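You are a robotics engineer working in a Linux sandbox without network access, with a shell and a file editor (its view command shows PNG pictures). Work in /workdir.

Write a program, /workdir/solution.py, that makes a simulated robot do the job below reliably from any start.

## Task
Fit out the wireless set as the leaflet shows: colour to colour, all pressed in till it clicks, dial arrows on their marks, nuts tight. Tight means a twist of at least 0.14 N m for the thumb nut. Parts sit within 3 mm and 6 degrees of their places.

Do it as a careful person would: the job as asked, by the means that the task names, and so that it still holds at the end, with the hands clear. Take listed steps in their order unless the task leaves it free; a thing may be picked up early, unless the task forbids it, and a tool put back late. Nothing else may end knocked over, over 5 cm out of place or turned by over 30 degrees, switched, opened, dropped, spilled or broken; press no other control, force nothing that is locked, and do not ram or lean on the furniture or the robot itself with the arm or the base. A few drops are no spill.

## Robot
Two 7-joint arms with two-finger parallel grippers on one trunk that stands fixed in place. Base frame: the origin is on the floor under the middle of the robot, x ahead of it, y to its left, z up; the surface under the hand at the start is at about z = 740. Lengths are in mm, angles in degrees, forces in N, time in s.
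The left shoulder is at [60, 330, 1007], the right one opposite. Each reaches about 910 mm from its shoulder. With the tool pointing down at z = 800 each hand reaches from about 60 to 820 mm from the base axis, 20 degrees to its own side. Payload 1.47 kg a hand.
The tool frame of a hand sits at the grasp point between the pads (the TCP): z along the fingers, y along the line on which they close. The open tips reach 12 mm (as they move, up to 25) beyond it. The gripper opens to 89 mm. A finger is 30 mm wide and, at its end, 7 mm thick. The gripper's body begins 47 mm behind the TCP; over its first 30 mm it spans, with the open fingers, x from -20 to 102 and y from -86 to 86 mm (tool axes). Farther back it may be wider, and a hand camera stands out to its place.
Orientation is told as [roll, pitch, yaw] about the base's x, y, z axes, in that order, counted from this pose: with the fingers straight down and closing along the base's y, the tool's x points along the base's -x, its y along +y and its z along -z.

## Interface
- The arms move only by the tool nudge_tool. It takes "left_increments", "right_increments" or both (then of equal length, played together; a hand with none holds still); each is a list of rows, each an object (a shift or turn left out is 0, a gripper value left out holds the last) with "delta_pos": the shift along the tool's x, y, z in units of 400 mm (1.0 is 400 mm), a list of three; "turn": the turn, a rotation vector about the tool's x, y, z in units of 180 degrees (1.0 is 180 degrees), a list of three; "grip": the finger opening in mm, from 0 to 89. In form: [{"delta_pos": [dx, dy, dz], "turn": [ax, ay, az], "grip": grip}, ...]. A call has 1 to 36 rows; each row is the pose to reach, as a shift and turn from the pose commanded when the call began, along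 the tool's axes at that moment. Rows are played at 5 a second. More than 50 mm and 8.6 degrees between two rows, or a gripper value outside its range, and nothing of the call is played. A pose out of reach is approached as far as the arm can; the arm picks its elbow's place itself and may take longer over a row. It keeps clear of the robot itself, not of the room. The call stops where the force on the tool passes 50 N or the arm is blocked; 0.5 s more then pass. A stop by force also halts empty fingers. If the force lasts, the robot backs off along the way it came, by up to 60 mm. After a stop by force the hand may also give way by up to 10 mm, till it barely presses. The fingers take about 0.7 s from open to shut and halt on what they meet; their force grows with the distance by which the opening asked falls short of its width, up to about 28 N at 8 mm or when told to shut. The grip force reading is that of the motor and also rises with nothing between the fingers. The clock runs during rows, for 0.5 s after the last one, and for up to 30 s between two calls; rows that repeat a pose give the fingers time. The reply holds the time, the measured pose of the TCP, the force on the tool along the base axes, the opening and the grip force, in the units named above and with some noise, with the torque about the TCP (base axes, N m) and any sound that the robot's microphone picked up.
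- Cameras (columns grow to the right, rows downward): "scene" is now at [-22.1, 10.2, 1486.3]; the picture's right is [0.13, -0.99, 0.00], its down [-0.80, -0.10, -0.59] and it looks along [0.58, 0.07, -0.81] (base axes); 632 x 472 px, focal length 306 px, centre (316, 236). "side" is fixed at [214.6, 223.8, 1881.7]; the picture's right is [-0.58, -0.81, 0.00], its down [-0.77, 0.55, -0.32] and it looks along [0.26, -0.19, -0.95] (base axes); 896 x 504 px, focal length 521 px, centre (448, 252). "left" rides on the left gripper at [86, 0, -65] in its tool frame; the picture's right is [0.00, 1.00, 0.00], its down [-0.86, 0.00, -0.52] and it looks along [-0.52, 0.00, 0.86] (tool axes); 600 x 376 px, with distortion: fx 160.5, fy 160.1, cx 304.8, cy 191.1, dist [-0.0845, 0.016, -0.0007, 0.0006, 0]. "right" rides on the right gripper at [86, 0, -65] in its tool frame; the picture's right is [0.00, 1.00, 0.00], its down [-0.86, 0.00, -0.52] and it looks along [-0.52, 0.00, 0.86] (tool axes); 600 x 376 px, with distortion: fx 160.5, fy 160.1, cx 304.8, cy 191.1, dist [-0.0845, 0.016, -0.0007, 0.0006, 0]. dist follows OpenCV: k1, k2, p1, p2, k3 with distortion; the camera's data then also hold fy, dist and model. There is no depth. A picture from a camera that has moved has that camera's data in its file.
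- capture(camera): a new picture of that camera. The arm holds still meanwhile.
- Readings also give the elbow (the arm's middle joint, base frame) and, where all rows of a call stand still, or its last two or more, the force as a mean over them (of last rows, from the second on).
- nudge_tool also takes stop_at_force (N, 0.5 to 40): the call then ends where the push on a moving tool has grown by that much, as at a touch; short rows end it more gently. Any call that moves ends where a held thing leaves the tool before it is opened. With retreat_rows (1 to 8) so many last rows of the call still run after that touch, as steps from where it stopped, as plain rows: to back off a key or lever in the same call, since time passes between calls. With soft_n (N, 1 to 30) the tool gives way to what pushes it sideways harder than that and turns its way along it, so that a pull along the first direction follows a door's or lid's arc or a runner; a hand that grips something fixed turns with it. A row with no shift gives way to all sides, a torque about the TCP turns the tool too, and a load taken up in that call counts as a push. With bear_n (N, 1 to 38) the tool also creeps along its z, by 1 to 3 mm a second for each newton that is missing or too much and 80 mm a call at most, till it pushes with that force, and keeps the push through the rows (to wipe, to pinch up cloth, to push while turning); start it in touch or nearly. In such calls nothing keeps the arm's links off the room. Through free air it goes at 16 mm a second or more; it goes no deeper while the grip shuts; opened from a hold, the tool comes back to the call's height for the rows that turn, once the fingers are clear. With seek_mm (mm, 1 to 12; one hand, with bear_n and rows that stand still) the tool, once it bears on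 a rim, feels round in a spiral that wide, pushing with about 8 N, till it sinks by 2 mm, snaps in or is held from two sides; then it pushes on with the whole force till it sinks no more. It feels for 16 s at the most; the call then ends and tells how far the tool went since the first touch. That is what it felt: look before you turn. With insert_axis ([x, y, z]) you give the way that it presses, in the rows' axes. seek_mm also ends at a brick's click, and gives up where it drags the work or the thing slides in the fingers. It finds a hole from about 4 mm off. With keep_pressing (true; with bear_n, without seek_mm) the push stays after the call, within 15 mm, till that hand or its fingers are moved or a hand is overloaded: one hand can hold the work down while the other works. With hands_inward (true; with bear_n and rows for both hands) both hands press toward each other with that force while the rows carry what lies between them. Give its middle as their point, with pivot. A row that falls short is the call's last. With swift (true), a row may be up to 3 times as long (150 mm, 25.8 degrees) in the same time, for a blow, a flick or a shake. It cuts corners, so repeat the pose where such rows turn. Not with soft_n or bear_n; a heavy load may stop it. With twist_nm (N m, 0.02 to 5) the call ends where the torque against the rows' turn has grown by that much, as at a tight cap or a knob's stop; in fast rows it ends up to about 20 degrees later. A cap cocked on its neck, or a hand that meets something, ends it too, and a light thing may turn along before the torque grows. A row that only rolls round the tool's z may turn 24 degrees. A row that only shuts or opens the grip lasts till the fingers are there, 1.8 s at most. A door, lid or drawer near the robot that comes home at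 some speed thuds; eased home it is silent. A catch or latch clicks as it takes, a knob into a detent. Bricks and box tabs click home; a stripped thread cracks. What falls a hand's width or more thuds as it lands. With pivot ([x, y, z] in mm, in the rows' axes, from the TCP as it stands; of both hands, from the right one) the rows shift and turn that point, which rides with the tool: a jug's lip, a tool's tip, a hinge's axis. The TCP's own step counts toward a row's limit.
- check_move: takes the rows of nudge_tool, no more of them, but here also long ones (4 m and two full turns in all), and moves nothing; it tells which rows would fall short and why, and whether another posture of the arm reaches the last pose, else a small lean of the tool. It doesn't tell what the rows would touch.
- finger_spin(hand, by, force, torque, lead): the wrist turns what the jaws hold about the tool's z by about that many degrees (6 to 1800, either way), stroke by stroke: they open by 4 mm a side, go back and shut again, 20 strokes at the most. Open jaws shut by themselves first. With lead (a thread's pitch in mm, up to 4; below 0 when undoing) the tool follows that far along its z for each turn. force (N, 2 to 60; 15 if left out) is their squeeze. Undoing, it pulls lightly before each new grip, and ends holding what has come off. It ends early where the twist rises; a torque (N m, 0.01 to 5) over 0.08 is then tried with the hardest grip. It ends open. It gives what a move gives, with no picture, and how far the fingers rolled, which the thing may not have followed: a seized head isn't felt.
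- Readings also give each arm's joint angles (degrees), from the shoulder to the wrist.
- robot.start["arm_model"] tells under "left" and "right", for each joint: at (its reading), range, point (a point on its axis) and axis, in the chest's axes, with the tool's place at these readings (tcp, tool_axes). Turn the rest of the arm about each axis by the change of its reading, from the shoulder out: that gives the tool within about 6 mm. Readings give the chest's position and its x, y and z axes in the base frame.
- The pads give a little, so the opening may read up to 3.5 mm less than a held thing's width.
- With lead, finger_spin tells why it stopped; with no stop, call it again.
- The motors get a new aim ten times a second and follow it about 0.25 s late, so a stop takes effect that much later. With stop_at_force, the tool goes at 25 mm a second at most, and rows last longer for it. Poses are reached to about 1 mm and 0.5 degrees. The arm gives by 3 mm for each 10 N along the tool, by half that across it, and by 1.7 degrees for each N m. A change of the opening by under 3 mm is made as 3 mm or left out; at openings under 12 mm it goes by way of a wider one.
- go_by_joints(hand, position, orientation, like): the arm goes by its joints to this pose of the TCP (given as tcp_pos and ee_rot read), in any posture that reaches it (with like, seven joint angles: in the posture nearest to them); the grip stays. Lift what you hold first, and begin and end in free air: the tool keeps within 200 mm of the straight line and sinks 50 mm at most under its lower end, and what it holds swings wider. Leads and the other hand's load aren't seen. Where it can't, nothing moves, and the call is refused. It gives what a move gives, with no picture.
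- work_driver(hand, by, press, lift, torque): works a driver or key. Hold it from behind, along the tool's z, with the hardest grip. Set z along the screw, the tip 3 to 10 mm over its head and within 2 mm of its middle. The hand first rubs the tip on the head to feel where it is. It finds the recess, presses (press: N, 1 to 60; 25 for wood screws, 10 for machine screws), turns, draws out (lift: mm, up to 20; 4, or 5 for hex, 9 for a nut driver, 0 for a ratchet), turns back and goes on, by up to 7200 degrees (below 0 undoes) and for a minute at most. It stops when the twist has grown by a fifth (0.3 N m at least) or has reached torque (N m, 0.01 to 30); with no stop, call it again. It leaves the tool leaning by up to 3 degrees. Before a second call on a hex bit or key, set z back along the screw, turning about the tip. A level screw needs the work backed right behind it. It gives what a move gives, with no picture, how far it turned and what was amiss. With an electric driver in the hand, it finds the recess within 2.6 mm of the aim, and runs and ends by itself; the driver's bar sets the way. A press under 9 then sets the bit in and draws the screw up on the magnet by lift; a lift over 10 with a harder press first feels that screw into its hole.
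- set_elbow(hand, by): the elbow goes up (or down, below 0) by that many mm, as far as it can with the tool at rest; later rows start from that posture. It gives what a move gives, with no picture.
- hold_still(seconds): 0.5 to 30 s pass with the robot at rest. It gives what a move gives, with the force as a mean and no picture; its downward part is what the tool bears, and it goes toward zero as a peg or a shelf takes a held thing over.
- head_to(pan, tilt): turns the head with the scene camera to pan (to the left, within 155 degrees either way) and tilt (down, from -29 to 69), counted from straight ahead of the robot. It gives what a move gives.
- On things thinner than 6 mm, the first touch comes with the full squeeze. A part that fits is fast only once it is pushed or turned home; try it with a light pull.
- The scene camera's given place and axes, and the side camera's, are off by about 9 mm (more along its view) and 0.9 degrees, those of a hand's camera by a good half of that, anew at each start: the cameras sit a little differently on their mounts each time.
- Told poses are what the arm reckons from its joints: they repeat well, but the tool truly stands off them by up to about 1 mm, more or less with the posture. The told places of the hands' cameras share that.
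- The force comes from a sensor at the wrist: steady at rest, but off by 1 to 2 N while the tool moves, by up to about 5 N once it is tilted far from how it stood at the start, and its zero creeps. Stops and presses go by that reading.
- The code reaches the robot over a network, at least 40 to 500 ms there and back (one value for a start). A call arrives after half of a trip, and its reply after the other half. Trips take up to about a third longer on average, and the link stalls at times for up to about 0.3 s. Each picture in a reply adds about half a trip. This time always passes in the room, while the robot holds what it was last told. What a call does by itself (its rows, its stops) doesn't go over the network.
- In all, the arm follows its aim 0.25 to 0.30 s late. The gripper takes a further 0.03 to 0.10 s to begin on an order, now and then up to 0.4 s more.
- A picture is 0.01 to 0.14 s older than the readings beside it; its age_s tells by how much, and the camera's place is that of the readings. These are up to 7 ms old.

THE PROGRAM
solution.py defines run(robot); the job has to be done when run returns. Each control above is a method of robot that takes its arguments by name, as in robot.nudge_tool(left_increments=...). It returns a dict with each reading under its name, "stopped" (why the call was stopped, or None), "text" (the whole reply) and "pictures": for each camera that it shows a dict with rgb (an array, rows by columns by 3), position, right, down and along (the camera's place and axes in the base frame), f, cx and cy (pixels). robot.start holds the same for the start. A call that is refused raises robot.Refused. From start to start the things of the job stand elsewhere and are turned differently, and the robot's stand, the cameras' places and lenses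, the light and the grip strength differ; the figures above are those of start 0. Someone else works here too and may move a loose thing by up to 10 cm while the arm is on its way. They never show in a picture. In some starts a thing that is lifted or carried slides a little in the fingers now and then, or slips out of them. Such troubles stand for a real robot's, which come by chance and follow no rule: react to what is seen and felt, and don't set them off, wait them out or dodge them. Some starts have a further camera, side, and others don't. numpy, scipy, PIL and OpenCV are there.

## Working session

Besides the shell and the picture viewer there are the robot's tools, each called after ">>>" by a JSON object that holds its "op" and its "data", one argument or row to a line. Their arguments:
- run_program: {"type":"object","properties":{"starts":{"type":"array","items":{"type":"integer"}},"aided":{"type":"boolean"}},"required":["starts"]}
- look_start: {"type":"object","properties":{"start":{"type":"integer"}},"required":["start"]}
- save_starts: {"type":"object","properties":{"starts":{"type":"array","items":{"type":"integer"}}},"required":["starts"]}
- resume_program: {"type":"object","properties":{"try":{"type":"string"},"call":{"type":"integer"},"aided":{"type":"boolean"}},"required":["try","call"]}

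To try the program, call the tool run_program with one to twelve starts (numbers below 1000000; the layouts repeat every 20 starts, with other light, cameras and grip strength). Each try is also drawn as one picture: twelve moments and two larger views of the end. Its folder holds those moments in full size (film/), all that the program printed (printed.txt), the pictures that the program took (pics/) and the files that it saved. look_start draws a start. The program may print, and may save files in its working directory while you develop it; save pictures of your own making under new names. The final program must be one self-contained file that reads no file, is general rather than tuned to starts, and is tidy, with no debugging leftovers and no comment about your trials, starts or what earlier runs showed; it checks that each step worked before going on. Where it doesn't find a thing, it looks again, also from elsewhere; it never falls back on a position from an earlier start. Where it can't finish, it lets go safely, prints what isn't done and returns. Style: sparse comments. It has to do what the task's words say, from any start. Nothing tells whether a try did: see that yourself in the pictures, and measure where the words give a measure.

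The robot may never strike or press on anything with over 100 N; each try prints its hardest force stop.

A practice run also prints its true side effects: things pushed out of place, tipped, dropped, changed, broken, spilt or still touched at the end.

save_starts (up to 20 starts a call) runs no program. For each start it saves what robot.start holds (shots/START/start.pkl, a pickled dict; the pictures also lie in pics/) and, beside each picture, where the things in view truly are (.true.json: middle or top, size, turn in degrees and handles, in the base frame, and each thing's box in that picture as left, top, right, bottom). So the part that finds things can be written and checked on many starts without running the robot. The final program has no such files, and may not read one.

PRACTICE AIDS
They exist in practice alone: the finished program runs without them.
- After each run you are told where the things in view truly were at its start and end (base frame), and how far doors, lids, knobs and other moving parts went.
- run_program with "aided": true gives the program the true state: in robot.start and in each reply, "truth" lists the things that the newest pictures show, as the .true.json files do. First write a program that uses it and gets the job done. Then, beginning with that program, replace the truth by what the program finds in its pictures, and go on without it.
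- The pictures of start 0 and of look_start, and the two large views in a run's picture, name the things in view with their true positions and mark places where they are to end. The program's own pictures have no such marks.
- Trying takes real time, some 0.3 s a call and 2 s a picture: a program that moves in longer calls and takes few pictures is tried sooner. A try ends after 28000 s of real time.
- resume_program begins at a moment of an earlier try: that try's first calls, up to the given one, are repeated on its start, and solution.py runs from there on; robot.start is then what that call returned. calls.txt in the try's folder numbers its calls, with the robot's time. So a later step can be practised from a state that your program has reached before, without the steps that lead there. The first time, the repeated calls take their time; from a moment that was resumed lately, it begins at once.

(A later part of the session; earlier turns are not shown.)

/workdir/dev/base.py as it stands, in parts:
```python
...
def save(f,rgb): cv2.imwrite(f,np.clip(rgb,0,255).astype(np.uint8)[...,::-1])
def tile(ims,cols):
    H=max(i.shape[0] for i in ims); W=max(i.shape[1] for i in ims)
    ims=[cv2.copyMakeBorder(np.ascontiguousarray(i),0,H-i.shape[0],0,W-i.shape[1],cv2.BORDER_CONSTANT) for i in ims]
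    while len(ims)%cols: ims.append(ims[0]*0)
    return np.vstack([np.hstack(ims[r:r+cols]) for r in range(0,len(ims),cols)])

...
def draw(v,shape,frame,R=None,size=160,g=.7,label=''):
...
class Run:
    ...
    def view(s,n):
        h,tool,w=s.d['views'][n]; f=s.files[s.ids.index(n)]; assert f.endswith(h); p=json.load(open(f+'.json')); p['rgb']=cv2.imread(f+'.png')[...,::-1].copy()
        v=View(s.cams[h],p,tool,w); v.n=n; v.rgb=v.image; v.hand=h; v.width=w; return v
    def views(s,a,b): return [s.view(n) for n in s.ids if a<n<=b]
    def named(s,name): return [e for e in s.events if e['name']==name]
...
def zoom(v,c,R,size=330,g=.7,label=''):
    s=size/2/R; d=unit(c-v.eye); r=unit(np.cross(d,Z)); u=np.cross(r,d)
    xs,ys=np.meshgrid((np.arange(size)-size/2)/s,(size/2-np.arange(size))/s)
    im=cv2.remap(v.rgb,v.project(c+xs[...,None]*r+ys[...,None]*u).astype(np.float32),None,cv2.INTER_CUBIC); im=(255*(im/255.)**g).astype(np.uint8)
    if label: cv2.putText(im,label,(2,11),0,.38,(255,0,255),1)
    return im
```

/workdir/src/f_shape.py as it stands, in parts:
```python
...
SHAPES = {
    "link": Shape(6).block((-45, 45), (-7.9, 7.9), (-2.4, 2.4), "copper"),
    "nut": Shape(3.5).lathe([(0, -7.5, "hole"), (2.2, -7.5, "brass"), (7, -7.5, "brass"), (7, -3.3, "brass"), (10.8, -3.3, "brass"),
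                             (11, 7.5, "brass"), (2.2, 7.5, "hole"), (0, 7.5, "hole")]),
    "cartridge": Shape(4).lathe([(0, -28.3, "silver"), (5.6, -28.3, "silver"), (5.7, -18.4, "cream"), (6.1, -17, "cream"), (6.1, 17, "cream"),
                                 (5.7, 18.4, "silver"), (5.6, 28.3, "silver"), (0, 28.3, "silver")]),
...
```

```bash
cd /workdir && cat src/n_job.py; cat dev/wrap.py dev/trace.py lg.sh
```

```text
# ---------------------------------------------------------------- handling

def widest(tool, width, world, most=20):
    """The opening, up to so much over this width, that leaves the most room on both sides of each finger."""
    openings = np.minimum(width + np.arange(4, most + 1, 1.0), 89)
    fingers = np.array([finger_spheres(opening) for opening in openings])
    tops = world.frames[:, 2, 3] + dot(np.abs(world.frames[:, 2, :3]), world.halves)
    gaps = clearance(tool, fingers, world[tops > carry(tool, fingers[0, :8, :3])[:, 2].min()])
    return openings[np.minimum(gaps, (openings - width) / 2).argmax()]


def way_out(arm, tool, width, world, length=45.0):
    """The freest straight way out of this pose for the fingers, as a shift."""
    angles = np.arange(-90, 91, 10)
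    ways = spin(Y, angles) @ -Z @ tool[:3, :3].T
    frames = shifted(tool, ways[:, None] * (length * np.linspace(0.15, 1, 9) ** 2)[:, None])
    gaps = np.minimum(clearance(frames, finger_spheres(width), world), clearance(frames, BODY, world))
    merit = np.minimum(gaps, 4).min(axis=1) + np.minimum(gaps, 20).mean(axis=1) / 5 + ways[:, 2] - np.abs(angles) / 150
    return length * ways[np.argmax(merit - np.minimum(arm.reach(frames[:, -1], Solids())[0], 50) / 10)]


class Fitter(Lookout):
    def close_on(self, part, grip):
        """Bring the open fingers about the part and shut them."""
        arm, kind, giver = grip.arm, part.kind, self.other(grip.arm)
        tool = part.frame @ grip.frame
        world = self.planner.world(part).near(tool[:3, 3], 350) + (gripper_solids(giver.width).moved(giver.tool) if giver.load else Solids())
        opening = widest(tool, grip.width, world)
        away = way_out(arm, tool, opening, world + part.solids)
        self.go(arm, shifted(tool, away), tool)
        views, cover = [arm.capture()], world.grown(-0.7).near(tool[:3, 3], 200)
        slack = stiff(1.5, 1.0) if giver.load else stiff((3, 3, 0.3), 0.5)
        frame = refine(kind.shape, part.frame[None], views, (3, 2, 1.5), cover, slack)
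        if not giver.load and match(kind, frame, views, cover)[0] < 0.5 * min(part.score, kind.sure):
            raise Trouble(f"the {kind.name} has moved")
        tool = shifted(tool, frame[0, :3, 3] - part.frame[:3, 3])
        arm.nudge(shifted(tool, away), shifted(tool, away / 2), grip=opening, step=12)
        arm.nudge(tool, stop_at_force=7, step=4)
        short = np.linalg.norm(arm.tool[:3, 3] - tool[:3, 3])
        if short < 3:
            arm.grip(0)
        if short >= 3 or not -4.5 < arm.width - grip.width < 3:
            arm.grip(opening)
            arm.nudge(shifted(tool, away), step=10)
            raise Trouble(f"the {kind.name} was not caught")
        arm.load, arm.hold, arm.grasp = part, inverse(grip.frame), grip

    def check_load(self, arm):
        if arm.load and arm.width < arm.grasp.width - 7:
            part, arm.load = arm.load, None
            part.frame, part.fell_at = None, part.frame[:3, 3]
            raise Trouble(f"the {part.kind.name} slipped out")

    def pick_up(self, part, grip):
        arm = grip.arm
        self.use(arm)
        self.close_on(part, grip)
        arm.nudge(shifted(arm.aim, 12 * Z), step=4)
        arm.nudge(shifted(arm.aim, 45 * Z), step=20)
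        self.check_load(arm)

    def study_hold(self, arm, helped=False):
        """See how the part sits in the fingers, with the other hand's camera too if helped or in doubt; gives the own view."""
        self.check_load(arm)
        part, views = arm.load, [arm.capture()]
        for helped in (helped, True):
            if helped:
                views += self.look(part.frame[:3, 3], 20, 2, [self.other(arm)], wanted=[-arm.tool[:3, 0] + 0.3 * Z], downs=(5, 25, 45), distances=(100, 140))
            cover = gripper_solids(arm.width).grown(0.5).moved(arm.tool)
            starts = arm.tool @ np.array([twist([x, 0, z, 0, tilt, 0]) for x, z, tilt in SLIDES]) @ arm.hold
            frames = refine(part.kind.shape, starts, views, (4, 3, 2, 1.5, 1), cover, stiff((2, 0.5, 2), (0.5, 4, 0.5), arm.tool[:3, :3]))
            scores = match(part.kind, frames, views, cover) * np.r_[1.08, np.ones(len(frames) - 1)]
            frame, moved = frames[scores.argmax()], np.abs(untwist(inverse(part.frame) @ frames[scores.argmax()]))
            if helped or (scores.max() > 0.7 * part.kind.sure and moved[:3].max() < 3 and moved[3:].max() < 6):
                break
        if scores.max() > 0.5 * part.kind.sure:
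            part.frame, arm.hold = frame, inverse(arm.tool) @ frame
        if helped:
            self.park(self.other(arm))
        return views[0]

    def let_go(self, arm):
        part, arm.load, giver = arm.load, None, self.other(arm)
        world = self.planner.world(part).near(arm.tool[:3, 3], 350) + (gripper_solids(giver.width).moved(giver.tool) if giver.load else Solids())
        opening = widest(arm.tool, arm.grasp.width, world, 14)
        arm.grip(opening)
        away = way_out(arm, arm.tool, opening, world + part.solids, 50)
        arm.nudge(shifted(arm.aim, away / 5), shifted(arm.aim, away), step=8)

    def hand_over(self, giver, grip):
        part, taker, world = giver.load, grip.arm, self.planner.world()
        self.study_hold(giver)
        middle = np.array([self.room.near + 130, np.clip(self.room.case[1, 3], 0, 60), 0])
        frames = pose(Rotation.random(1500, 0).as_matrix(), middle + self.planner.dice.uniform((-50, -60, 930), (50, 60, 1050), (1500, 3)))
        tools = [frames @ inverse(giver.hold), frames @ grip.frame]
        facing = sum(arm.side * tool[:, 1, 2] + np.maximum(tool[:, 2, 2], 0) for arm, tool in zip((giver, taker), tools))
        facing[np.minimum(*(clearance(tool, BODY, world + TRUNK) for tool in tools)) < 45] = np.inf
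        best = np.argsort(facing)[:250]
        (first, q), (second, _) = (arm.reach(tool[best], world, arm.q, cling=0.5) for arm, tool in zip((giver, taker), tools))
        pick = np.argmin(first + second + frames[best, 2, 3] / 100)
        if np.isinf(first[pick] + second[pick]):
            raise Trouble("the hands can't meet")
        self.go(giver, tools[0][best[pick]])
        self.study_hold(giver)
        self.close_on(part, grip)
        self.let_go(giver)
        self.check_load(taker)
        self.park(giver)

    def hover(self, arm, targets, height):
        """Carry the part to so high above the handiest of these poses; gives that pose."""
        tools, world = targets @ inverse(arm.hold), self.planner.world()
        gaps = np.minimum(clearance(tools, finger_spheres(arm.width + 4), world), clearance(tools, BODY, world) / 2)
        cost = arm.reach(shifted(tools, 40 * Z), self.room.walls(), arm.q)[0] + np.maximum(5 - gaps, 0) ** 2 / 3 + (angle_between(tools[:, :3, 2], -Z) / 60) ** 2
        if np.isinf(cost.min()) or gaps[cost.argmin()] < -1:
            raise Trouble("there is no room for the hand")
        self.use(arm)
        tool = tools[cost.argmin()]
        self.go(arm, shifted(tool, (height + 15) * Z), tool)
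        arm.nudge(shifted(tool, height * Z), step=10)
        return targets[cost.argmin()]

    def lay_down(self, arm, targets):
        part, target = arm.load, self.hover(arm, targets, 15)
        self.study_hold(arm)
        tool = target @ inverse(arm.hold)
        arm.nudge(shifted(tool, 15 * Z), shifted(tool, 4 * Z), step=8)
        arm.nudge(shifted(tool, -6 * Z), stop_at_force=3, step=1.2)
        self.let_go(arm)
        part.frame = target

    def follow_case(self, view):
        """The case's frame as this view shows it."""
        cover = union(part.solids for part in self.parts).grown(1).moved(inverse(self.room.case))
        case, agreeing = calibrate([view], self.room.case, (), (5, 3, 2), cover)
        return case if agreeing.sum() > 25 and agreeing.mean() > 0.5 else self.room.case

    def insert(self, arm, seat, target):
        """Feel the held part into its seat and push; gives whether it clicked."""
        part, kind = arm.load, seat.kind
        spins = pose(spin(Z, [0])) if kind.sort in ("dial", "valve") else kind.grasps.copies
        target, clicks = self.hover(arm, target @ spins, seat.entry + 12), arm.clicks
        for trial in range(3):
            view = self.study_hold(arm, trial > 0)
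            home = self.follow_case(view) @ inverse(self.room.case) @ target
            tool = home @ inverse(arm.hold)
            arm.nudge(shifted(tool, (seat.entry + 12) * Z), shifted(tool, (seat.entry + 3) * Z), step=6)
            arm.bear(seat.force, 3 + trial)
            self.check_load(arm)
            if arm.clicks > clicks or part.frame[2, 3] < home[2, 3] + seat.entry - 4:
                return arm.clicks > clicks
            arm.nudge(shifted(tool, (seat.entry + 12) * Z), step=6)
        raise Trouble(f"the {kind.name} did not go in")

    def stand_over(self, place, width, part):
        """Bring the handier hand, pointing down at this opening, above the place; gives the arm and its pose with the tips there."""
        tools, world = pose(spin(Z, np.arange(0, 360, 15)) @ TOOL_DOWN, place + tip_reach(width) * Z), self.planner.world(part)
        gaps = np.minimum(clearance(tools, finger_spheres(width), world), clearance(tools, BODY, world) / 2)
        costs = np.array([arm.reach(shifted(tools, 35 * Z), self.room.walls(), arm.q, cling=2.0)[0] for arm in self.arms]) + np.maximum(6 - gaps, 0) ** 2 / 3
        arm, tool = self.arms[costs.min(axis=1).argmin()], tools[costs.min(axis=0).argmin()]
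        self.use(arm)
        arm.grip(width)
        self.go(arm, shifted(tool, 35 * Z), tool)
        return arm, tool

    def press_home(self, part):
        """Press on the part's top with shut fingers; gives whether it clicked."""
        top = carry(part.frame, part.kind.shape.hull)[:, 2].max()
        arm, tool = self.stand_over(np.r_[part.frame[:2, 3], top], 0, part)
        clicks = arm.clicks
        arm.nudge(shifted(tool, 8 * Z), step=10)
        arm.nudge(shifted(tool, -24 * Z), stop_at_force=38, step=1.2)
        arm.nudge(shifted(tool, 35 * Z), step=10)
        return arm.clicks > clicks

    def tighten(self, part):
        """Spin the nut down its stud; gives whether it came tight."""
        arm, tool = self.stand_over(part.frame[:3, 3] - 3.5 * Z, 32, part)
        arm.nudge(tool, stop_at_force=8, step=5)
        for _ in range(4):
            reply = arm.call("finger_spin", hand=arm.hand, by=1800, torque=0.2, lead=0.8)
            arm.aim = arm.tool
            if reply["stopped"]:
                break
        sunk = tool[2, 3] - arm.tool[2, 3]
        arm.nudge(shifted(arm.aim, 45 * Z), step=12)
        return "torque" in (reply["stopped"] or "") and sunk > 2

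    def sits(self, part, seat, count=2):
        """Whether close pictures show the part in its seat."""
        kind, home = part.kind, self.room.case @ seat.frame
        views = self.look(home[:3, 3], np.linalg.norm(kind.shape.hull, axis=1).max(), count, without=[part], downs=(35, 52))
        cover = (self.room.blocks() + union(other.solids for other in self.parts if other is not part)).grown(-0.7)
        frames = refine(kind.shape, shifted(home, np.outer((0, 4, 8), Z)), views, (4, 3, 2, 1.5), cover, stiff((1, 1, 4), 3))
        scores = match(kind, frames, views, cover)
        part.frame, part.score = frames[scores.argmax()], scores.max()
        return part.score > 0.6 * kind.sure and np.linalg.norm(part.frame[:3, 3] - home[:3, 3]) < 2.5

    def bring(self, part, move):
        arm = move.grips[-1].arm
        self.pick_up(part, move.grips[0])
        if len(move.grips) > 1:
            self.hand_over(move.grips[0].arm, move.grips[1])
        if not move.seat:
            return self.lay_down(arm, move.target @ (part.kind.grasps.copies if abs(move.target[2, 2]) > 0.99 else pose()[None]))
        seat = move.seat
        seat.fast = self.insert(arm, seat, move.target) or part.kind.name == "link"
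        self.let_go(arm)
        part.seat = seat
        if not seat.fast:
            seat.fast = self.tighten(part) if part.kind.name == "nut" else self.press_home(part)
        seat.done = self.sits(part, seat)

    def advance(self, seat):
        """One more move toward filling the seat."""
        part = self.locate(seat.kind)
        part.troubles += 1
        move = self.planner.route(part, seat, self.inspect(part))
        for neighbour in self.planner.in_the_way(part) if move.cost > 14 else ():
            if np.isfinite(self.planner.put_aside(neighbour, part.frame[:3, 3]).cost):
                self.inspect(neighbour)
                part, move = neighbour, self.planner.put_aside(neighbour, part.frame[:3, 3])
                break
        if np.isinf(move.cost):
            raise Trouble(f"the {part.kind.name} can't be taken")
        self.bring(part, move)
        part.troubles = 0

    def recover(self):
        """Put down whatever is held, and look for whatever fell."""
        for arm in self.arms:
            with suppress(Trouble):
                self.check_load(arm)
            if arm.load and self.other(arm).load:
                self.let_go(arm)
            elif arm.load:
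                part, world = arm.load, self.planner.world()
                rests = [rest @ part.kind.grasps.copies for tilt in part.kind.rests if tilt != 46
                         for rest in self.planner.resting_places(part, tilt, part.frame[:3, 3], world, 2)]
                self.lay_down(arm, np.concatenate(rests))
        for part in self.parts:
            if part.fell_at is not None:
                place, part.fell_at = part.fell_at, None
                self.seek_near(part, place)

    def fit_out(self, seats):
        self.survey()
        for seat in seats:
            for _ in range(6):
                if any(part.seat is seat for part in self.parts):
                    break
                try:
                    self.advance(seat)
                except Trouble:
                    with suppress(Trouble):
                        self.recover()
        for arm in self.arms:
            self.park(arm)


SLIDES = [(0, 0, 0), (4, 0, 0), (-4, 0, 0), (0, 4, 0), (0, -4, 0), (0, 0, 12), (0, 0, -12)]


def run(robot):
    seats = leaflet()
    try:
        Fitter(robot).fit_out(seats)
    except Trouble as trouble:
        print("Gave up:", trouble)
    for seat in seats:
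        if not (seat.done and seat.fast):
            print("Not done:", seat.kind.name)


# ================================================================ DEV WRAPPER
import os, pickle, time, traceback, functools, copy
np.set_printoptions(precision=1, suppress=True, linewidth=200)
LOG = open('log.txt', 'w'); EVENTS = []; DEPTH = [0]; STATE = {'n': 0, 't': 0, 'truth': [], 'job': None}
def log(*a): print(' ' * DEPTH[0] + ' '.join(map(str, a)), file=LOG, flush=True)
def claim(n=40):
    for k in range(n):
        try: os.close(os.open(f'/tmp/claim_{k}', os.O_CREAT | os.O_EXCL)); return k
        except FileExistsError: pass
    return 0
class Proxy:
    def __init__(s, r): s.r = r; s.start = r.start; s.Refused = r.Refused
    def __getattr__(s, name):
        def f(**kw):
            t = time.time(); STATE['n'] += 1
            try: r = getattr(s.r, name)(**kw)
            except s.r.Refused as e:
                log('REFUSED', name, e); raise
            if r.get('truth'): STATE['truth'] = r['truth']
            if name == 'capture': return r
            STATE['t'] = r['time']
            h = kw.get('hand') or ('left' if 'left_increments' in kw else 'right')
            extra = [l[:110] for l in r['text'].split('\n') if l and not l.startswith(('left_', 'right_', 'time', 'chest', 'head pan', 'stopped', 'truth')) and 'joints allow' not in l]
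            opts = {k: v for k, v in kw.items() if k in ('stop_at_force', 'bear_n', 'seek_mm', 'twist_nm', 'by')}
            log(f"#{STATE['n']} {name[:5]} {h[0]} t={r['time']:.0f}", np.array(r[h + '_tcp_pos']), np.round(r[h + '_ee_rot']), 'F', np.array(r[h + '_contact_force']), 'g', r[h + '_grip_width'],
                opts or '', (r['stopped'] or '').replace('stopped in row','row').replace('; the commanded pose is now the measured one','').replace(' hand)',')')[:70], extra or '', '%.0fs' % (time.time() - t))
            return r
        return f
def fr(f):
    if f is None: return 'None'
    return f"{f[:3, 3]} z{(f[:3, 2] * 100).round().astype(int)} x{np.degrees(np.arctan2(f[1, 0], f[0, 0])):.0f}"
def truth_of(part):
    if part.frame is None: return ''
    c = [t for t in STATE['truth'] if 'centre' in t and part.kind.name in t['name']]
    if not c: return ''
    t = min(c, key=lambda t: np.linalg.norm(t['centre'] - part.frame[:3, 3]))
    return f"| T-off {np.array(t['centre']) - part.frame[:3, 3]} " + ' '.join(f'{k}={t[k]}' for k in t if k in ('turn', 'tilt', 'turn_deg', 'tilt_deg', 'yaw'))
def brief(x):
    if isinstance(x, Part): return f'<{x.kind.name} {fr(x.frame)} s={x.score:.2f} {truth_of(x)}>'
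    if isinstance(x, Arm): return x.hand + (' ' + brief(x.load) if x.load else '')
    if isinstance(x, Seat): return f'seat {x.kind.name}'
    if isinstance(x, Grip): return f'grip {x.arm.hand} w{x.width:.0f} {fr(x.frame)}'
    if isinstance(x, Move): return f'move {x.cost:.1f} {[brief(g) for g in x.grips]} -> {fr(x.target)} {"SEAT" if x.seat else "REST"}'
    if isinstance(x, View): return f'v{x.n}'
    if isinstance(x, Kind): return x.name
    if isinstance(x, np.ndarray): return fr(x) if x.shape == (4, 4) else str(x) if x.size < 5 else f'arr{x.shape}'
    if isinstance(x, (list, tuple)): return '[' + ' '.join(map(brief, x[:5])) + ']'
    if isinstance(x, float): return f'{x:.2f}'
    if isinstance(x, Solids): return ''
    return str(x)[:60]
def plain(x):
    if isinstance(x, Part): return ('part', x.kind.name, x.frame, x.score, x.seat is not None)
    if isinstance(x, Arm): return ('arm', x.hand, x.tool, x.width, x.hold, plain(x.load), x.q)
    if isinstance(x, View): return ('view', x.n)
    if isinstance(x, Seat): return ('seat', x.kind.name, x.frame)
    if isinstance(x, Kind): return ('kind', x.name)
    if isinstance(x, Grip): return ('grip', x.arm.hand, x.frame, x.width)
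    if isinstance(x, Move): return ('move', x.cost, plain(x.grips), x.target, x.seat is not None)
    if isinstance(x, (list, tuple)): return [plain(y) for y in x]
    if isinstance(x, Solids): return None
    return x
def dump():
    j = STATE['job']
    if j and j.room:
        r = j.room; sol = lambda s: (s.frames, s.halves, s.rounded)
        pickle.dump(dict(events=EVENTS, views=VIEWS, cams={a.hand: (a.camera.mount, a.camera.steel) for a in j.arms},
                         room=dict(case=r.case, trays=r.trays, extras=sol(r.extras), back=sol(r.back), near=r.near, far=r.far, left=r.left, right=r.right),
                         start={k: v for k, v in j.arms[0].robot.start.items() if k != 'pictures'}), open('events.pkl', 'wb'))
def traced(owner, name, after=True):
    f = getattr(owner, name) if owner else globals()[name]
    @functools.wraps(f)
    def g(*a, **k):
        args = a[1:] if owner else a
        if owner in (Fitter, Lookout): STATE['job'] = a[0]
        before = [brief(x) for x in args]; log('>', name, *before); DEPTH[0] += 1; c = time.process_time()
        ev = dict(name=name, n0=STATE['n'], args=plain(args), parts=plain(STATE['job'].parts) if STATE['job'] else None); EVENTS.append(ev)
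        try:
            r = f(*a, **k)
        except Trouble as e:
            DEPTH[0] -= 1; log('!', name, 'TROUBLE', e); ev.update(n1=STATE['n'], trouble=str(e)); dump(); raise
        DEPTH[0] -= 1; ev.update(n1=STATE['n'], after=plain(args), result=plain(r), truth=STATE['truth'])
        if after: log('<', name, '' if r is None else brief(r), *[brief(x) for x, b in zip(args, before) if brief(x) != b], 'cpu %.1f' % (time.process_time() - c))
        if name in ('advance', 'survey'): dump()
        return r
    setattr(owner, name, g) if owner else globals().__setitem__(name, g)
VIEWS = {}
_capture = Arm.capture
def capture(self):
    v = _capture(self); v.n = STATE['n']; VIEWS[v.n] = (self.hand, v.tool, self.width)
    off = np.linalg.norm(v.told[:3, 3] - (v.tool @ CAMERA)[:3, 3])
    return v
Arm.capture = capture
for _n in TRACE_LOOK.split(): traced(Lookout, _n)
for _n in TRACE_FIT.split(): traced(Fitter, _n)
for _n in ('route', 'put_aside', 'in_the_way'): traced(Planner, _n)
traced(None, 'best_spin')
_leaflet, _run = leaflet, run
def run(robot):
    k = claim(); log('BEGIN', k, time.strftime('%X'), os.getcwd())
    try:
        if SUBSETS:
            seats = leaflet(); seats = [seats[i] for i in SUBSETS[k % len(SUBSETS)]]
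            Fitter(Proxy(robot)).fit_out(seats)
            print([(s.kind.name, s.done, s.fast) for s in seats])
        else: _run(Proxy(robot))
    except Exception:
        log(traceback.format_exc()); print(traceback.format_exc()[-500:])
    dump()
    import resource
    log('END', time.strftime('%X'), 'cpu %.0f' % time.process_time(), 'rss', resource.getrusage(resource.RUSAGE_SELF).ru_maxrss // 1024, 't', STATE['t'])


TRACE_LOOK = 'survey sweep find inspect size_up seek_near'
TRACE_FIT = 'advance close_on study_hold let_go hand_over lay_down follow_case insert press_home tighten sits recover'
# lg.sh RUN [from to] [m] : decisions only (with m: moves too)
f=$(ls -d /workdir/runs/*$1 | tail -1)/log.txt
c() { sed -E "s/stopped in row [0-9]+ \((left|right) hand\): //; s/it sank and bears again, or is held from two sides; the com/SANK/; s/the (left|right) tool went since the first touch://; s/\[ +/[/g; s/([0-9.]) +/\1 /g; s/stop_at_force/saf/; s/'//g; s/ cpu [0-9.]+//"; }
if [ "$4" = m ]; then grep -v "camera moved" $f | grep -n "" | sed -n "${2},${3}p" | c | cut -c1-${W:-230}; else grep -v "camera moved" $f | grep -n "" | grep -vE "^[0-9]+: *#[0-9]+ (go_by|nudge).*[0-9}]   +[0-9]+s$" | grep -vE "> (size_up|follow_case|best_spin|let_go|study_hold|route|find|sweep|close_on|insert|sits|press_home|recover|survey)|< (let_go|advance|sweep|inspect|recover|survey|find)" | awk -F: -v a=${2:-1} -v b=${3:-99999} '$1>=a && $1<=b' | c | cut -c1-${W:-230}; fi
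```

```bash
cd /workdir && cat dev/fake.py dev/ed.py all27.sh all35.sh; grep -h "bear_n" runs/009*/log.txt | cut -c1-420 | head -14
```

```text
# kinematic dry run with perception stubbed: python dev/fake.py N
exec(open('/workdir/dev/base.py').read())
n=int(sys.argv[1]); os.makedirs(f'/tmp/fake{n}',exist_ok=True); os.chdir(f'/tmp/fake{n}')
exec(open('/workdir/dev/trace.py').read()); SUBSETS=None; exec(compile(open('/workdir/dev/wrap.py').read(),'/workdir/dev/wrap.py','exec'))
ROOM,FOUND=pickle.load(open(f'/workdir/ds/found{n}.pkl','rb'))
class Fake:
    class Refused(Exception): pass
    def __init__(s):
        s.start=pickle.load(open(f'/workdir/shots/{n}/start.pkl','rb')); s.st={k:v for k,v in s.start.items() if k.startswith(HANDS)}; s.t=0
        s.K={h:Kinematics(s.start['arm_model'][h],pose(np.array(s.start['chest axes']).T,s.start['chest position'])) for h in HANDS}
        s.T={h:pose(from_angles(s.st[h+'_ee_rot']),s.st[h+'_tcp_pos']) for h in HANDS}
    def put(s,h,T,q=None):
        q0=np.array(s.st[h+'_joint angles']) if q is None else np.array(q); _,Q,_=s.K[h].postures(T[None],.5)
        d=np.abs(Q-q0).max(1) if len(Q) else [999]
        if np.min(d)>30: log('FAKE UNREACHED',fr(T),np.min(d)); return False
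        s.T[h]=T; s.st[h+'_joint angles']=Q[d.argmin()].tolist(); s.st[h+'_tcp_pos']=T[:3,3].tolist(); s.st[h+'_ee_rot']=to_angles(T[:3,:3]); return True
    def reply(s,text='',stopped=None): return dict(s.st,time=s.t,text=text,stopped=stopped)
    def nudge_tool(s,**kw):
        for h in HANDS:
            rows=kw.get(h+'_increments')
            if not rows: continue
            assert len(rows)<=36,len(rows); T0=s.T[h]; s.t+=len(rows)*.2+.5
            for r in rows:
                if not s.put(h,T0@twist(np.r_[np.array(r.get('delta_pos',[0,0,0]))*400,np.array(r.get('turn',[0,0,0]))*180])): break
                if 'grip' in r: s.st[h+'_grip_width']=r['grip'] if r['grip']>0 else WANT[0]
            if 'bear_n' in kw:
                s.t+=14; s.put(h,shifted(s.T[h],-WANT[1]*Z)); return s.reply('heard: snap' if WANT[2] else '')
        return s.reply()
    def go_by_joints(s,hand,position,orientation,like):
        s.t+=np.abs(np.array(like)-s.st[hand+'_joint angles']).max()/55+1.2; s.put(hand,pose(from_angles(orientation),position),like); return s.reply()
    def finger_spin(s,hand,**k): s.t+=140; s.put(hand,shifted(s.T[hand],-4*Z)); return s.reply('','torque')
    def capture(s,camera):
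        C=s.T[camera]@CAMERA; return dict(pictures={camera:dict(s.start['pictures'][camera],position=C[:3,3],right=C[:3,0],down=C[:3,1],along=C[:3,2])})
WANT=[0,0,0]
_c=Fitter.close_on
def close_on(self,part,grip): WANT[0]=grip.width-1; return _c(self,part,grip)
Fitter.close_on=close_on
_i=Fitter.insert
def insert(self,arm,seat,target): WANT[1]=seat.entry+3; WANT[2]=seat.kind.name not in('nut','knob'); return _i(self,arm,seat,target)
Fitter.insert=insert
spot_case=lambda v:(ROOM.case,.4); find_trays=lambda v,c:ROOM.trays; balance=lambda *a:None
calibrate=lambda v,c,*a:(c,np.ones(50,bool))
def measure(self,v): self.near,self.right,self.left,self.far,self.extras=ROOM.near,ROOM.right,ROOM.left,ROOM.far,ROOM.extras
def measure_back(self,v,c): self.back=union(leaning_wall(f[0,3]-h[0]+3,f[1,3]-h[1]+3,f[1,3]+h[1]-3) for f,h in zip(ROOM.back.frames,ROOM.back.halves))
Room.measure,Room.measure_back=measure,measure_back
def find_parts(parts,*a):
    for p in parts:
        for i,(k,f,s) in enumerate(FOUND):
            if k==p.kind.name: p.frame,p.score=f,s; del FOUND[i]; break
_refine=refine
def refine(shape,frames,views,*a): _refine(shape,frames,views,*a); return frames
match=lambda k,f,*a:np.full(len(f),.6); polish=lambda k,f,*a:(f[0],.6); fit_at=lambda k,p,pl,*a:(pose(),0); best_spin=lambda k,f,*a:(f,.6)
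run(Fake())
def sub(f,a,b):
    f='/workdir/'+(f if '/' in f else __import__('glob').glob(f'/workdir/src/{f}_*.py')[0][9:])
    s=open(f).read(); assert s.count(a)==1,(f,a,s.count(a)); open(f,'w').write(s.replace(a,b))
def cut(f,a,b,new):
    f='/workdir/'+(f if '/' in f else __import__('glob').glob(f'/workdir/src/{f}_*.py')[0][9:])
    s=open(f).read(); assert s.count(a)==1,(f,a,s.count(a)); i=s.index(a); j=s.index(b,i+1) if b else len(s); open(f,'w').write(s[:i]+new+s[j:])
export OMP_NUM_THREADS=1
(python dev/t27.py 0 1 2 3 4 5 6 7 8 9 > /tmp/a.txt 2>&1 & python dev/t27.py 10 11 12 13 14 15 16 17 18 19 > /tmp/b.txt 2>&1; wait; cat /tmp/a.txt /tmp/b.txt | tr -d "'")
export OMP_NUM_THREADS=1
(python dev/t35.py 0 1 2 3 4 5 6 7 8 9 > /tmp/a.txt 2>&1 & python dev/t35.py 10 11 12 13 14 15 16 17 18 19 > /tmp/b.txt 2>&1; wait; cat /tmp/a.txt /tmp/b.txt | tr -d "'")
  #114 nudge r t=189 [549.6   5.5 846.9] [  0.   0. -90.] F [0.1 0.1 0.2] g 16.1 {'bear_n': 10, 'seek_mm': 3} stopped in row 3 (right hand): it sank and bears again, or is held from two sides; the com ['the right tool went since the first touch: [-1.0, -2.3, -17.7]'] 8s
  #231 nudge l t=398 [550.2  40.  862.5] [ -0.  -1. -92.] F [-0.9  0.6  1.1] g 22.0 {'bear_n': 10, 'seek_mm': 3} stopped in row 3 (left hand): it sank and bears again, or is held from two sides; the comm ['the left tool went since the first touch: [0.0, 0.2, -1.5]'] 24s
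  #92 nudge r t=165 [569.3 137.1 851. ] [  -0.   15. -143.] F [-1.1 -0.3  0.7] g 34.0 {'bear_n': 30, 'seek_mm': 3} stopped in row 3 (right hand): it sank and bears again, or is held from two sides; the com ['the right tool went since the first touch: [0.1, -0.1, -1.5]', 'heard: snap'] 19s
  #124 nudge r t=230 [573.2  62.2 849.9] [  -1.    1. -112.] F [-0.1  1.2  0.3] g 34.8 {'bear_n': 30, 'seek_mm': 3} stopped in row 3 (right hand): it sank and bears again, or is held from two sides; the com ['the right tool went since the first touch: [0.0, -0.3, -2.1]', 'heard: snap'] 25s
  #121 nudge l t=192 [674.6 263.3 898.3] [ -0.  15. 144.] F [-0.9  0.6  1.6] g 42.9 {'bear_n': 30, 'seek_mm': 3} stopped in row 3 (left hand): it sank and bears again, or is held from two sides; the comm ['the left tool went since the first touch: [0.3, -1.3, -7.9]'] 12s
  #217 nudge l t=347 [675.8 178.9 897.3] [  -0.   -2. -122.] F [1.2 0.7 1.1] g 42.9 {'bear_n': 30, 'seek_mm': 3} stopped in row 3 (left hand): it sank and bears again, or is held from two sides; the comm ['the left tool went since the first touch: [0.8, -0.4, -5.8]'] 6s
  #120 nudge r t=166 [568.7 224.9 869.1] [   0.   31. -150.] F [ 0.7 -0.7 -0.1] g 13.6 {'bear_n': 30, 'seek_mm': 3} stopped in row 3 (right hand): it sank and bears again, or is held from two sides; the com ['the right tool went since the first touch: [-0.2, 0.3, -6.3]', 'heard: snap'] 8s
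  #164 nudge r t=233 [649.7 101.3 849.4] [  0. -15.  90.] F [-2.8 -2.1  2.8] g 12.0 {'bear_n': 30, 'seek_mm': 3} stopped in row 3 (right hand): it sank and bears again, or is held from two sides; the com ['the right tool went since the first touch: [-0.5, 4.3, -7.3]'] 12s
  #207 nudge l t=311 [570.2 104.6 849.5] [ -0.   0. 106.] F [-0.3  0.   0.8] g 34.4 {'bear_n': 30, 'seek_mm': 3} stopped in row 3 (left hand): it sank and bears again, or is held from two sides; the comm ['the left tool went since the first touch: [-0.3, 0.2, -1.3]', 'heard: snap'] 18s
  #101 nudge r t=162 [506.8 200.7 868.9] [  1.  32. -92.] F [2.1 0.1 0.1] g 13.6 {'bear_n': 30, 'seek_mm': 3} stopped in row 3 (right hand): it sank and bears again, or is held from two sides; the com ['the right tool went since the first touch: [-0.7, -0.4, -5.7]', 'heard: snap'] 11s
  #144 nudge r t=239 [506.4 167.2 877. ] [ -0.  -2. -77.] F [0.6 0.2 0.7] g 13.6 {'bear_n': 30, 'seek_mm': 3} stopped in row 3 (right hand): it sank and bears again, or is held from two sides; the com ['the right tool went since the first touch: [-0.1, -1.1, -7.1]'] 9s
  #148 nudge r t=249 [506.5 169.  874.3] [ -0.  -1. -77.] F [0.  0.1 1.3] g 13.6 {'bear_n': 30, 'seek_mm': 4} stopped in row 3 (right hand): it sank and bears again, or is held from two sides; the com ['the right tool went since the first touch: [-0.2, 0.9, -7.3]'] 12s
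  #126 nudge l t=194 [723.9  44.5 899.4] [  0.  12. 152.] F [-1.8  0.2  0.8] g 42.8 {'bear_n': 30, 'seek_mm': 3} stopped in row 3 (left hand): it sank and bears again, or is held from two sides; the comm ['the left tool went since the first touch: [1.6, -1.4, -12.6]', 'heard: snap'] 9s
  #186 nudge l t=306 [716.5 128.4 911.7] [ -1. -16.  47.] F [2.4 0.9 8. ] g 43.1 {'bear_n': 30, 'seek_mm': 3}  ['the left tool went since the first touch: [-1.5, -1.5, -1.2]'] 31s
```

```bash
cd /workdir && for r in 204 205 215 216; do echo == $r; grep -A9 -h "> press_home" runs/009*$r/log.txt | grep -E "press_home|stop_at_force" | cut -c1-260; done; grep -h -B1 -A1 "finge" runs/009*201/log.txt | cut -c1-330; ls runs
```

```text
== 204
 > press_home <silver valve [673.1 264.6 869. ] z[ -1   0 100] x180 s=0.37 | T-off [ 1.9 -1.6 -1. ] yaw=-93.0 tilt=4>
  #127 nudge l t=206 [676.2 266.8 938.2] [ -1.   1. 135.] F [-6.9  4.5 28.4] g 0.0 {'stop_at_force': 38}   9s
 < press_home False <silver valve [673.1 264.6 869. ] z[ -1   0 100] x180 s=0.37 | T-off [ 0.9 -1.6 -0. ] yaw=-93.0 tilt=4> cpu 0.0
 > press_home <blue valve [674.6 177.4 870.4] z[  0   0 100] x-180 s=0.55 >
  #223 nudge l t=360 [678.  173.8 939.5] [   1.    1. -135.] F [-1.7 -1.5 26.6] g 0.0 {'stop_at_force': 38}   8s
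 < press_home False cpu 0.0
== 205
 > press_home <cartridge [649.7 110.  831. ] z[  0 100   1] x66 s=0.61 | T-off [ 0.3 -2.  -1. ] yaw=90.0 tilt=6>
  #172 nudge l t=253 [651.3 110.2 858.1] [   0.    1. -180.] F [-13.6   6.   29.7] g 0.0 {'stop_at_force': 38}  ['heard: snap'] 8s
 < press_home True <cartridge [649.7 110.  831. ] z[  0 100   1] x66 s=0.61 | T-off [ 0.3 -2.  -3. ] yaw=90.0 tilt=4> cpu 0.1
== 215
 > press_home <knob [520.5 224.2 833.5] z[ -3   0 100] x-107 s=0.71 | T-off [-0.5  1.8 -0.5] yaw=-2.0 tilt=0>
  #115 nudge l t=203 [521.6 224.1 867.3] [  -0.   -0. -120.] F [-1.2  0.7  4.5] g 0.0 {'stop_at_force': 38} stopped in row 23 (left hand): the force on the tool changed by as much as was asked; the  ['heard: snap'] 8s
 < press_home True <knob [520.5 224.2 833.5] z[ -3   0 100] x-107 s=0.71 | T-off [-0.5  0.8 -1.5] yaw=-2.0 tilt=0> cpu 0.0
== 216
 > press_home <cartridge [599.3  53.7 831.8] z[  2 100  -5] x-79 s=0.57 | T-off [-0.3  0.3 -0.8] yaw=89.0 tilt=10>
  #96 nudge r t=161 [603.   53.7 861.5] [ -1.   1. 165.] F [-6.  -6.3 27.1] g 0.0 {'stop_at_force': 38}   10s
 < press_home False <cartridge [599.3  53.7 831.8] z[  2 100  -5] x-79 s=0.57 | T-off [-0.3  0.3 -0.8] yaw=88.0 tilt=11> cpu 0.0
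  #236 nudge l t=407 [550.1  39.5 863.6] [   0.    0. -105.] F [0.1 0.2 0.1] g 31.7 {'stop_at_force': 8}   2s
  #237 finge l t=468 [550.3  40.3 861.5] [  0.  -1. -35.] F [0.1 0.  0.4] g 31.9 {'by': 1800}  ['fingers rolled: 1190.0', 'strokes: 7'] 101s
  #238 finge l t=543 [550.   40.7 857.9] [ -1.   0. 122.] F [-0.1  0.   0.2] g 32.3 {'by': 1800} the twist at the wrist rose to the torque asked for ['fingers rolled: 978.0', 'strokes: 8'] 120s
  #239 nudge l t=545 [549.5  40.9 903.2] [ -1.   0. 122.] F [0.5 0.1 0. ] g 32.3    2s
002_start0
003_start0
004_start0
005_start0
005_start20
005_start40
006_start102
006_start114
007_start100
007_start101
007_start103
007_start104
007_start105
007_start106
007_start107
007_start108
007_start109
008_start110
008_start111
008_start112
008_start113
008_start115
008_start116
008_start117
008_start118
008_start119
009_start201
009_start203
009_start204
009_start205
009_start208
009_start209
009_start211
009_start215
009_start216
```

```bash
cd /workdir && cat dev/base.py; grep -n "cartridge" runs/009*205/log.txt | cut -c1-260 | head -14; grep -n -A3 "> sits <link" runs/009*201/log.txt | cut -c1-200;  grep -n "< sits" runs/009*/log.txt | cut -c6-200
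```

```text
import pickle,glob,time,sys,json,os
for _f in sorted(glob.glob('/workdir/src/*.py')):
    exec(compile(open(_f).read(),_f,'exec'))
np.set_printoptions(precision=2,suppress=True,linewidth=170)
def new_mounts(): return {c:Camera() for c in ('left','right')}
def load(f,cams):
    p=pickle.load(open(f,'rb')); c=p['cam']; l=p['last']
    if c not in HANDS: return None
    v=View(cams[c],p,pose(from_angles(l[c+'_ee_rot']),l[c+'_tcp_pos']),l[c+'_grip_width']); v.file=f; v.raw=p; v.rgb=p['rgb']; v.hand=c; v.width=l[c+'_grip_width']
    return v
def ortho(v,F,x0,x1,y0,y1,z,s):
    xs,ys=np.meshgrid(np.arange(x0,x1,1/s),np.arange(y1,y0,-1/s))
    P=carry(F,np.stack([xs,ys,xs*0+z],-1).reshape(-1,3)).reshape(xs.shape+(3,))
    return v.sample(v.project(P))
def save(f,rgb): cv2.imwrite(f,np.clip(rgb,0,255).astype(np.uint8)[...,::-1])
def tile(ims,cols):
    H=max(i.shape[0] for i in ims); W=max(i.shape[1] for i in ims)
    ims=[cv2.copyMakeBorder(np.ascontiguousarray(i),0,H-i.shape[0],0,W-i.shape[1],cv2.BORDER_CONSTANT) for i in ims]
    while len(ims)%cols: ims.append(ims[0]*0)
    return np.vstack([np.hstack(ims[r:r+cols]) for r in range(0,len(ims),cols)])

def dataset(n,kinds=('low',)):
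    M,F=pickle.load(open(f'/workdir/ds/cal{n}.pkl','rb'))
    V=[load(f,M) for f in sorted(glob.glob(f'/workdir/ds/{n}/shot_*.pkl')) if any(k in f for k in kinds)]
    V=[v for v in V if v]
    T=pickle.load(open(f'/workdir/ds/truth{n}.pkl','rb'))
    return V,F,T

def draw(v,shape,frame,R=None,size=160,g=.7,label=''):
    c=frame[:3,3]; R=R or np.abs(shape.skin[:,:3]).max()*1.35+4; s=size/2/R
    d=unit(c-v.eye); r=unit(np.cross(d,Z)); u=np.cross(r,d)
    xs,ys=np.meshgrid((np.arange(size)-size/2)/s,(size/2-np.arange(size))/s)
    im=cv2.remap(v.rgb,v.project(c+xs[...,None]*r+ys[...,None]*u).astype(np.float32),None,cv2.INTER_CUBIC); im=(255*(im/255.)**g).astype(np.uint8)
    P=sightlines(shape,frame[None],v,Solids())[1]-v.eye; P=P/(P@d)[:,None]*np.linalg.norm(c-v.eye)
    for x,y in zip(P@r,P@u): cv2.circle(im,(int((size/2+x*s)*16),int((size/2-y*s)*16)),10,(0,255,0),-1,cv2.LINE_AA,4)
    if label: cv2.putText(im,label,(2,11),0,.38,(255,0,255),1)
    return im
def kind_of(name):
    for k in SHAPES:
        if k in name: return k
def nearest_views(V,c,cover,n=6):
    W=[v for v in V if v.shows(c[None]+8*Z,cover)[0]]
    return sorted(W,key=lambda v:np.linalg.norm(v.eye-c))[:n]

class Run:
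    def __init__(s,name):
        s.dir=sorted(glob.glob(f'/workdir/runs/*{name}'))[-1]; d=s.d=pickle.load(open(s.dir+'/events.pkl','rb')); s.events=d['events']
        s.cams={h:Camera(*d['cams'][h]) for h in HANDS}; r=d['room']; s.room=Room(r['case'],r['trays']); s.start=d['start']
        s.room.__dict__.update({k:(Solids(*v) if k in('extras','back') else v) for k,v in r.items()})
        s.ids=sorted(d['views']); s.files=sorted((f[:-4] for f in glob.glob(s.dir+'/pics/*.png') if '/000_' not in f),key=lambda f:int(f.split('/')[-1].split('_')[0]))
    def view(s,n):
        h,tool,w=s.d['views'][n]; f=s.files[s.ids.index(n)]; assert f.endswith(h); p=json.load(open(f+'.json')); p['rgb']=cv2.imread(f+'.png')[...,::-1].copy()
        v=View(s.cams[h],p,tool,w); v.n=n; v.rgb=v.image; v.hand=h; v.width=w; return v
    def views(s,a,b): return [s.view(n) for n in s.ids if a<n<=b]
    def named(s,name): return [e for e in s.events if e['name']==name]
    def parts(s,e): return [Part(KINDS[k],f,sc,True if st else None) for _,k,f,sc,st in e['parts']]
def zoom(v,c,R,size=330,g=.7,label=''):
    s=size/2/R; d=unit(c-v.eye); r=unit(np.cross(d,Z)); u=np.cross(r,d)
    xs,ys=np.meshgrid((np.arange(size)-size/2)/s,(size/2-np.arange(size))/s)
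    im=cv2.remap(v.rgb,v.project(c+xs[...,None]*r+ys[...,None]*u).astype(np.float32),None,cv2.INTER_CUBIC); im=(255*(im/255.)**g).astype(np.uint8)
    if label: cv2.putText(im,label,(2,11),0,.38,(255,0,255),1)
    return im
60: > find [<link None s=0.00 > <nut None s=0.00 > <nut None s=0.00 > <cartridge None s=0.00 > <knob None s=0.00 >] [v36 v37 v39 v40 v42]
61: < find  [<link [ 498.6 -203.6  766.4] z[  0   0 100] x94 s=0.83 | T-off [ 0.4 -0.4 -0.4] yaw=-86.0 tilt=0> <nut [414.2 490.5 747.5] z[   0    0 -100] x180 s=0.56 | T-off [ 0.8  0.5 -0.5] yaw=107.0 tilt=180> <nut [410.4 403.3 747.5] z[  0   0 100] x0 s=0.69
148:> advance seat cartridge
149: > inspect <cartridge [ 566.8 -253.7  765.6] z[   8 -100    0] x-175 s=0.68 | T-off [-0.8 -1.3  0.4] yaw=-86.0 tilt=4>
158:  > size_up <cartridge [ 566.8 -253.7  765.6] z[   8 -100    0] x-175 s=0.68 | T-off [-0.8 -1.3  0.4] yaw=-86.0 tilt=4> [v133 v135 v137]
159:  < size_up True <cartridge [ 567.6 -254.1  766.8] z[   9 -100    2] x-83 s=0.60 | T-off [-1.6 -0.9 -0.8] yaw=-86.0 tilt=4> cpu 0.2
160: < inspect True <cartridge [ 567.6 -254.1  766.8] z[   9 -100    2] x-83 s=0.60 | T-off [-1.6 -0.9 -0.8] yaw=-86.0 tilt=4> cpu 0.5
161: > route <cartridge [ 567.6 -254.1  766.8] z[   9 -100    2] x-83 s=0.60 | T-off [-1.6 -0.9 -0.8] yaw=-86.0 tilt=4> seat cartridge True
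163: > close_on <cartridge [ 567.6 -254.1  766.8] z[   9 -100    2] x-83 s=0.60 | T-off [-1.6 -0.9 -0.8] yaw=-86.0 tilt=4> grip right w12 [-17.9   0.    9. ] z[ 97   0 -26] x-0
171: ! close_on TROUBLE the cartridge was not caught
172:! advance TROUBLE the cartridge was not caught
175:> advance seat cartridge
176: > inspect <cartridge [ 567.6 -254.1  766.8] z[   9 -100    2] x-83 s=0.60 | T-off [-0.6 -0.9 -0.8] yaw=-86.0 tilt=4>
184:  > size_up <cartridge [ 567.6 -254.1  766.8] z[   9 -100    2] x-83 s=0.60 | T-off [-0.6 -0.9 -0.8] yaw=-86.0 tilt=4> [v147 v149 v151]
140: > sits <link [549.7   2.1 828.8] z[ -1   2 100] x90 s=0.59 | T-off [0.3 3.9 0.2] yaw=-90.0 tilt=0> seat link
141-  #117 nudge r t=194 [549.3   5.4 896.3] [  0.   0. -90.] F [ 0.4  0.2 -0.4] g 88.4    1s
142-  #118 go_by r t=195 [549.2  -5.7 882.5] [  0.  -7. -90.] F [ 0.4  0.2 -0.3] g 88.4    1s
143-  camera moved since 0.6
009_start201/log.txt:147: < sits False <link [549.3   5.  832.5] z[  0   3 100] x-90 s=0.58 | T-off [ 0.7  1.  -3.5] yaw=-90.0 tilt=0> cpu 0.4
009_start201/log.txt:352: < sits True <nut [550.   39.6 839.7] z[  1   0 100] x-90 s=0.69 | T-off [ 0.   0.4 -0.7] yaw=114.0 tilt=0> cpu 0.2
009_start203/log.txt:117: < sits True <dial [568.9 136.4 832.3] z[  1   0 100] x-87 s=0.43 | T-off [ 1.1  0.6 -0.3] yaw=-87.0 tilt=0> cpu 0.3
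009_start203/log.txt:169: < sits True <dial [572.3  61.8 833.1] z[  2   1 100] x-89 s=0.46 | T-off [ 0.7  0.2 -1.1] yaw=-93.0 tilt=0> cpu 0.3
009_start204/log.txt:178: < sits True <silver valve [672.4 266.1 868.8] z[ -1  -1 100] x-180 s=0.36 | T-off [ 1.6 -3.1  0.2] yaw=-93.0 tilt=4> cpu 0.3
009_start204/log.txt:331: < sits True <blue valve [673.  176.5 866. ] z[  0   0 100] x-180 s=0.38 > cpu 0.3
009_start205/log.txt:146: < sits True <blue plug [569.8 225.  839.3] z[  0   1 100] x-90 s=0.65 | T-off [ 0.2 -0.  -1.3] yaw=131.0 tilt=0> cpu 0.3
009_start205/log.txt:230: < sits False <cartridge [649.4 107.4 829. ] z[   1 -100    0] x90 s=0.73 | T-off [ 0.6  0.6 -1. ] yaw=90.0 tilt=4> cpu 0.3
009_start205/log.txt:288: < sits True <dial [569.6 105.7 832.6] z[  0  -2 100] x-90 s=0.51 | T-off [ 0.4 -0.7 -0.6] yaw=-90.0 tilt=0> cpu 0.3
009_start209/log.txt:134: < sits True <red plug [507.2 202.  838.3] z[  0   0 100] x-92 s=0.64 | T-off [-0.2  1.  -0.3] yaw=-172.0 tilt=0> cpu 0.3
009_start209/log.txt:221: < sits False <yellow plug [506.3 165.9 842.4] z[ -1  -4 100] x-92 s=0.62 | T-off [-0.3  1.1 -0.4] yaw=92.0 tilt=4> cpu 0.4
009_start211/log.txt:178: < sits True <orange valve [724.1  45.  867.4] z[  3  -1 100] x-180 s=0.41 > cpu 0.3
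009_start211/log.txt:442: < sits False <silver valve [722.9 135.7 871.8] z[  2   2 100] x-180 s=0.37 | T-off [ 2.1 -0.7 -6.8] yaw=-91.0 tilt=3> cpu 0.2
009_start215/log.txt:156: < sits True <knob [519.9 225.8 831.7] z[  0  -1 100] x-90 s=0.81 | T-off [ 0.1 -0.8  0.3] yaw=-2.0 tilt=0> cpu 0.2
009_start216/log.txt:130: < sits True <cartridge [599.9  54.3 832.3] z[  -3 -100    2] x-90 s=0.68 | T-off [-0.9 -0.3 -1.3] yaw=88.0 tilt=11> cpu 0.2
009_start216/log.txt:185: < sits True <knob [519.9 125.4 831.9] z[  1   0 100] x-90 s=0.76 | T-off [ 0.1 -0.4  0.1] yaw=127.0 tilt=0> cpu 0.3
```

```bash
cd /workdir && cat > dev/t52.py <<'E'
exec(open('/workdir/dev/base.py').read())
ims=[]
r=Run('205'); c=np.array([566.4,-255,766])
for n in (133,135,137,147): ims.append(zoom(r.view(n),c,42,250))
r=Run('216'); e=r.named('sits')[0]
for v in r.views(e['n0'],e['n1']): ims.append(zoom(v,np.array([599,54,830]),42,250))
r=Run('201'); e=r.named('sits')[0]
for v in r.views(e['n0'],e['n1']): ims.append(draw(v,SHAPES['link'],e['after'][0][2],55,250))
save('/tmp/a.png',tile(ims,4))
E
python dev/t52.py
```

```text
(no output)
```

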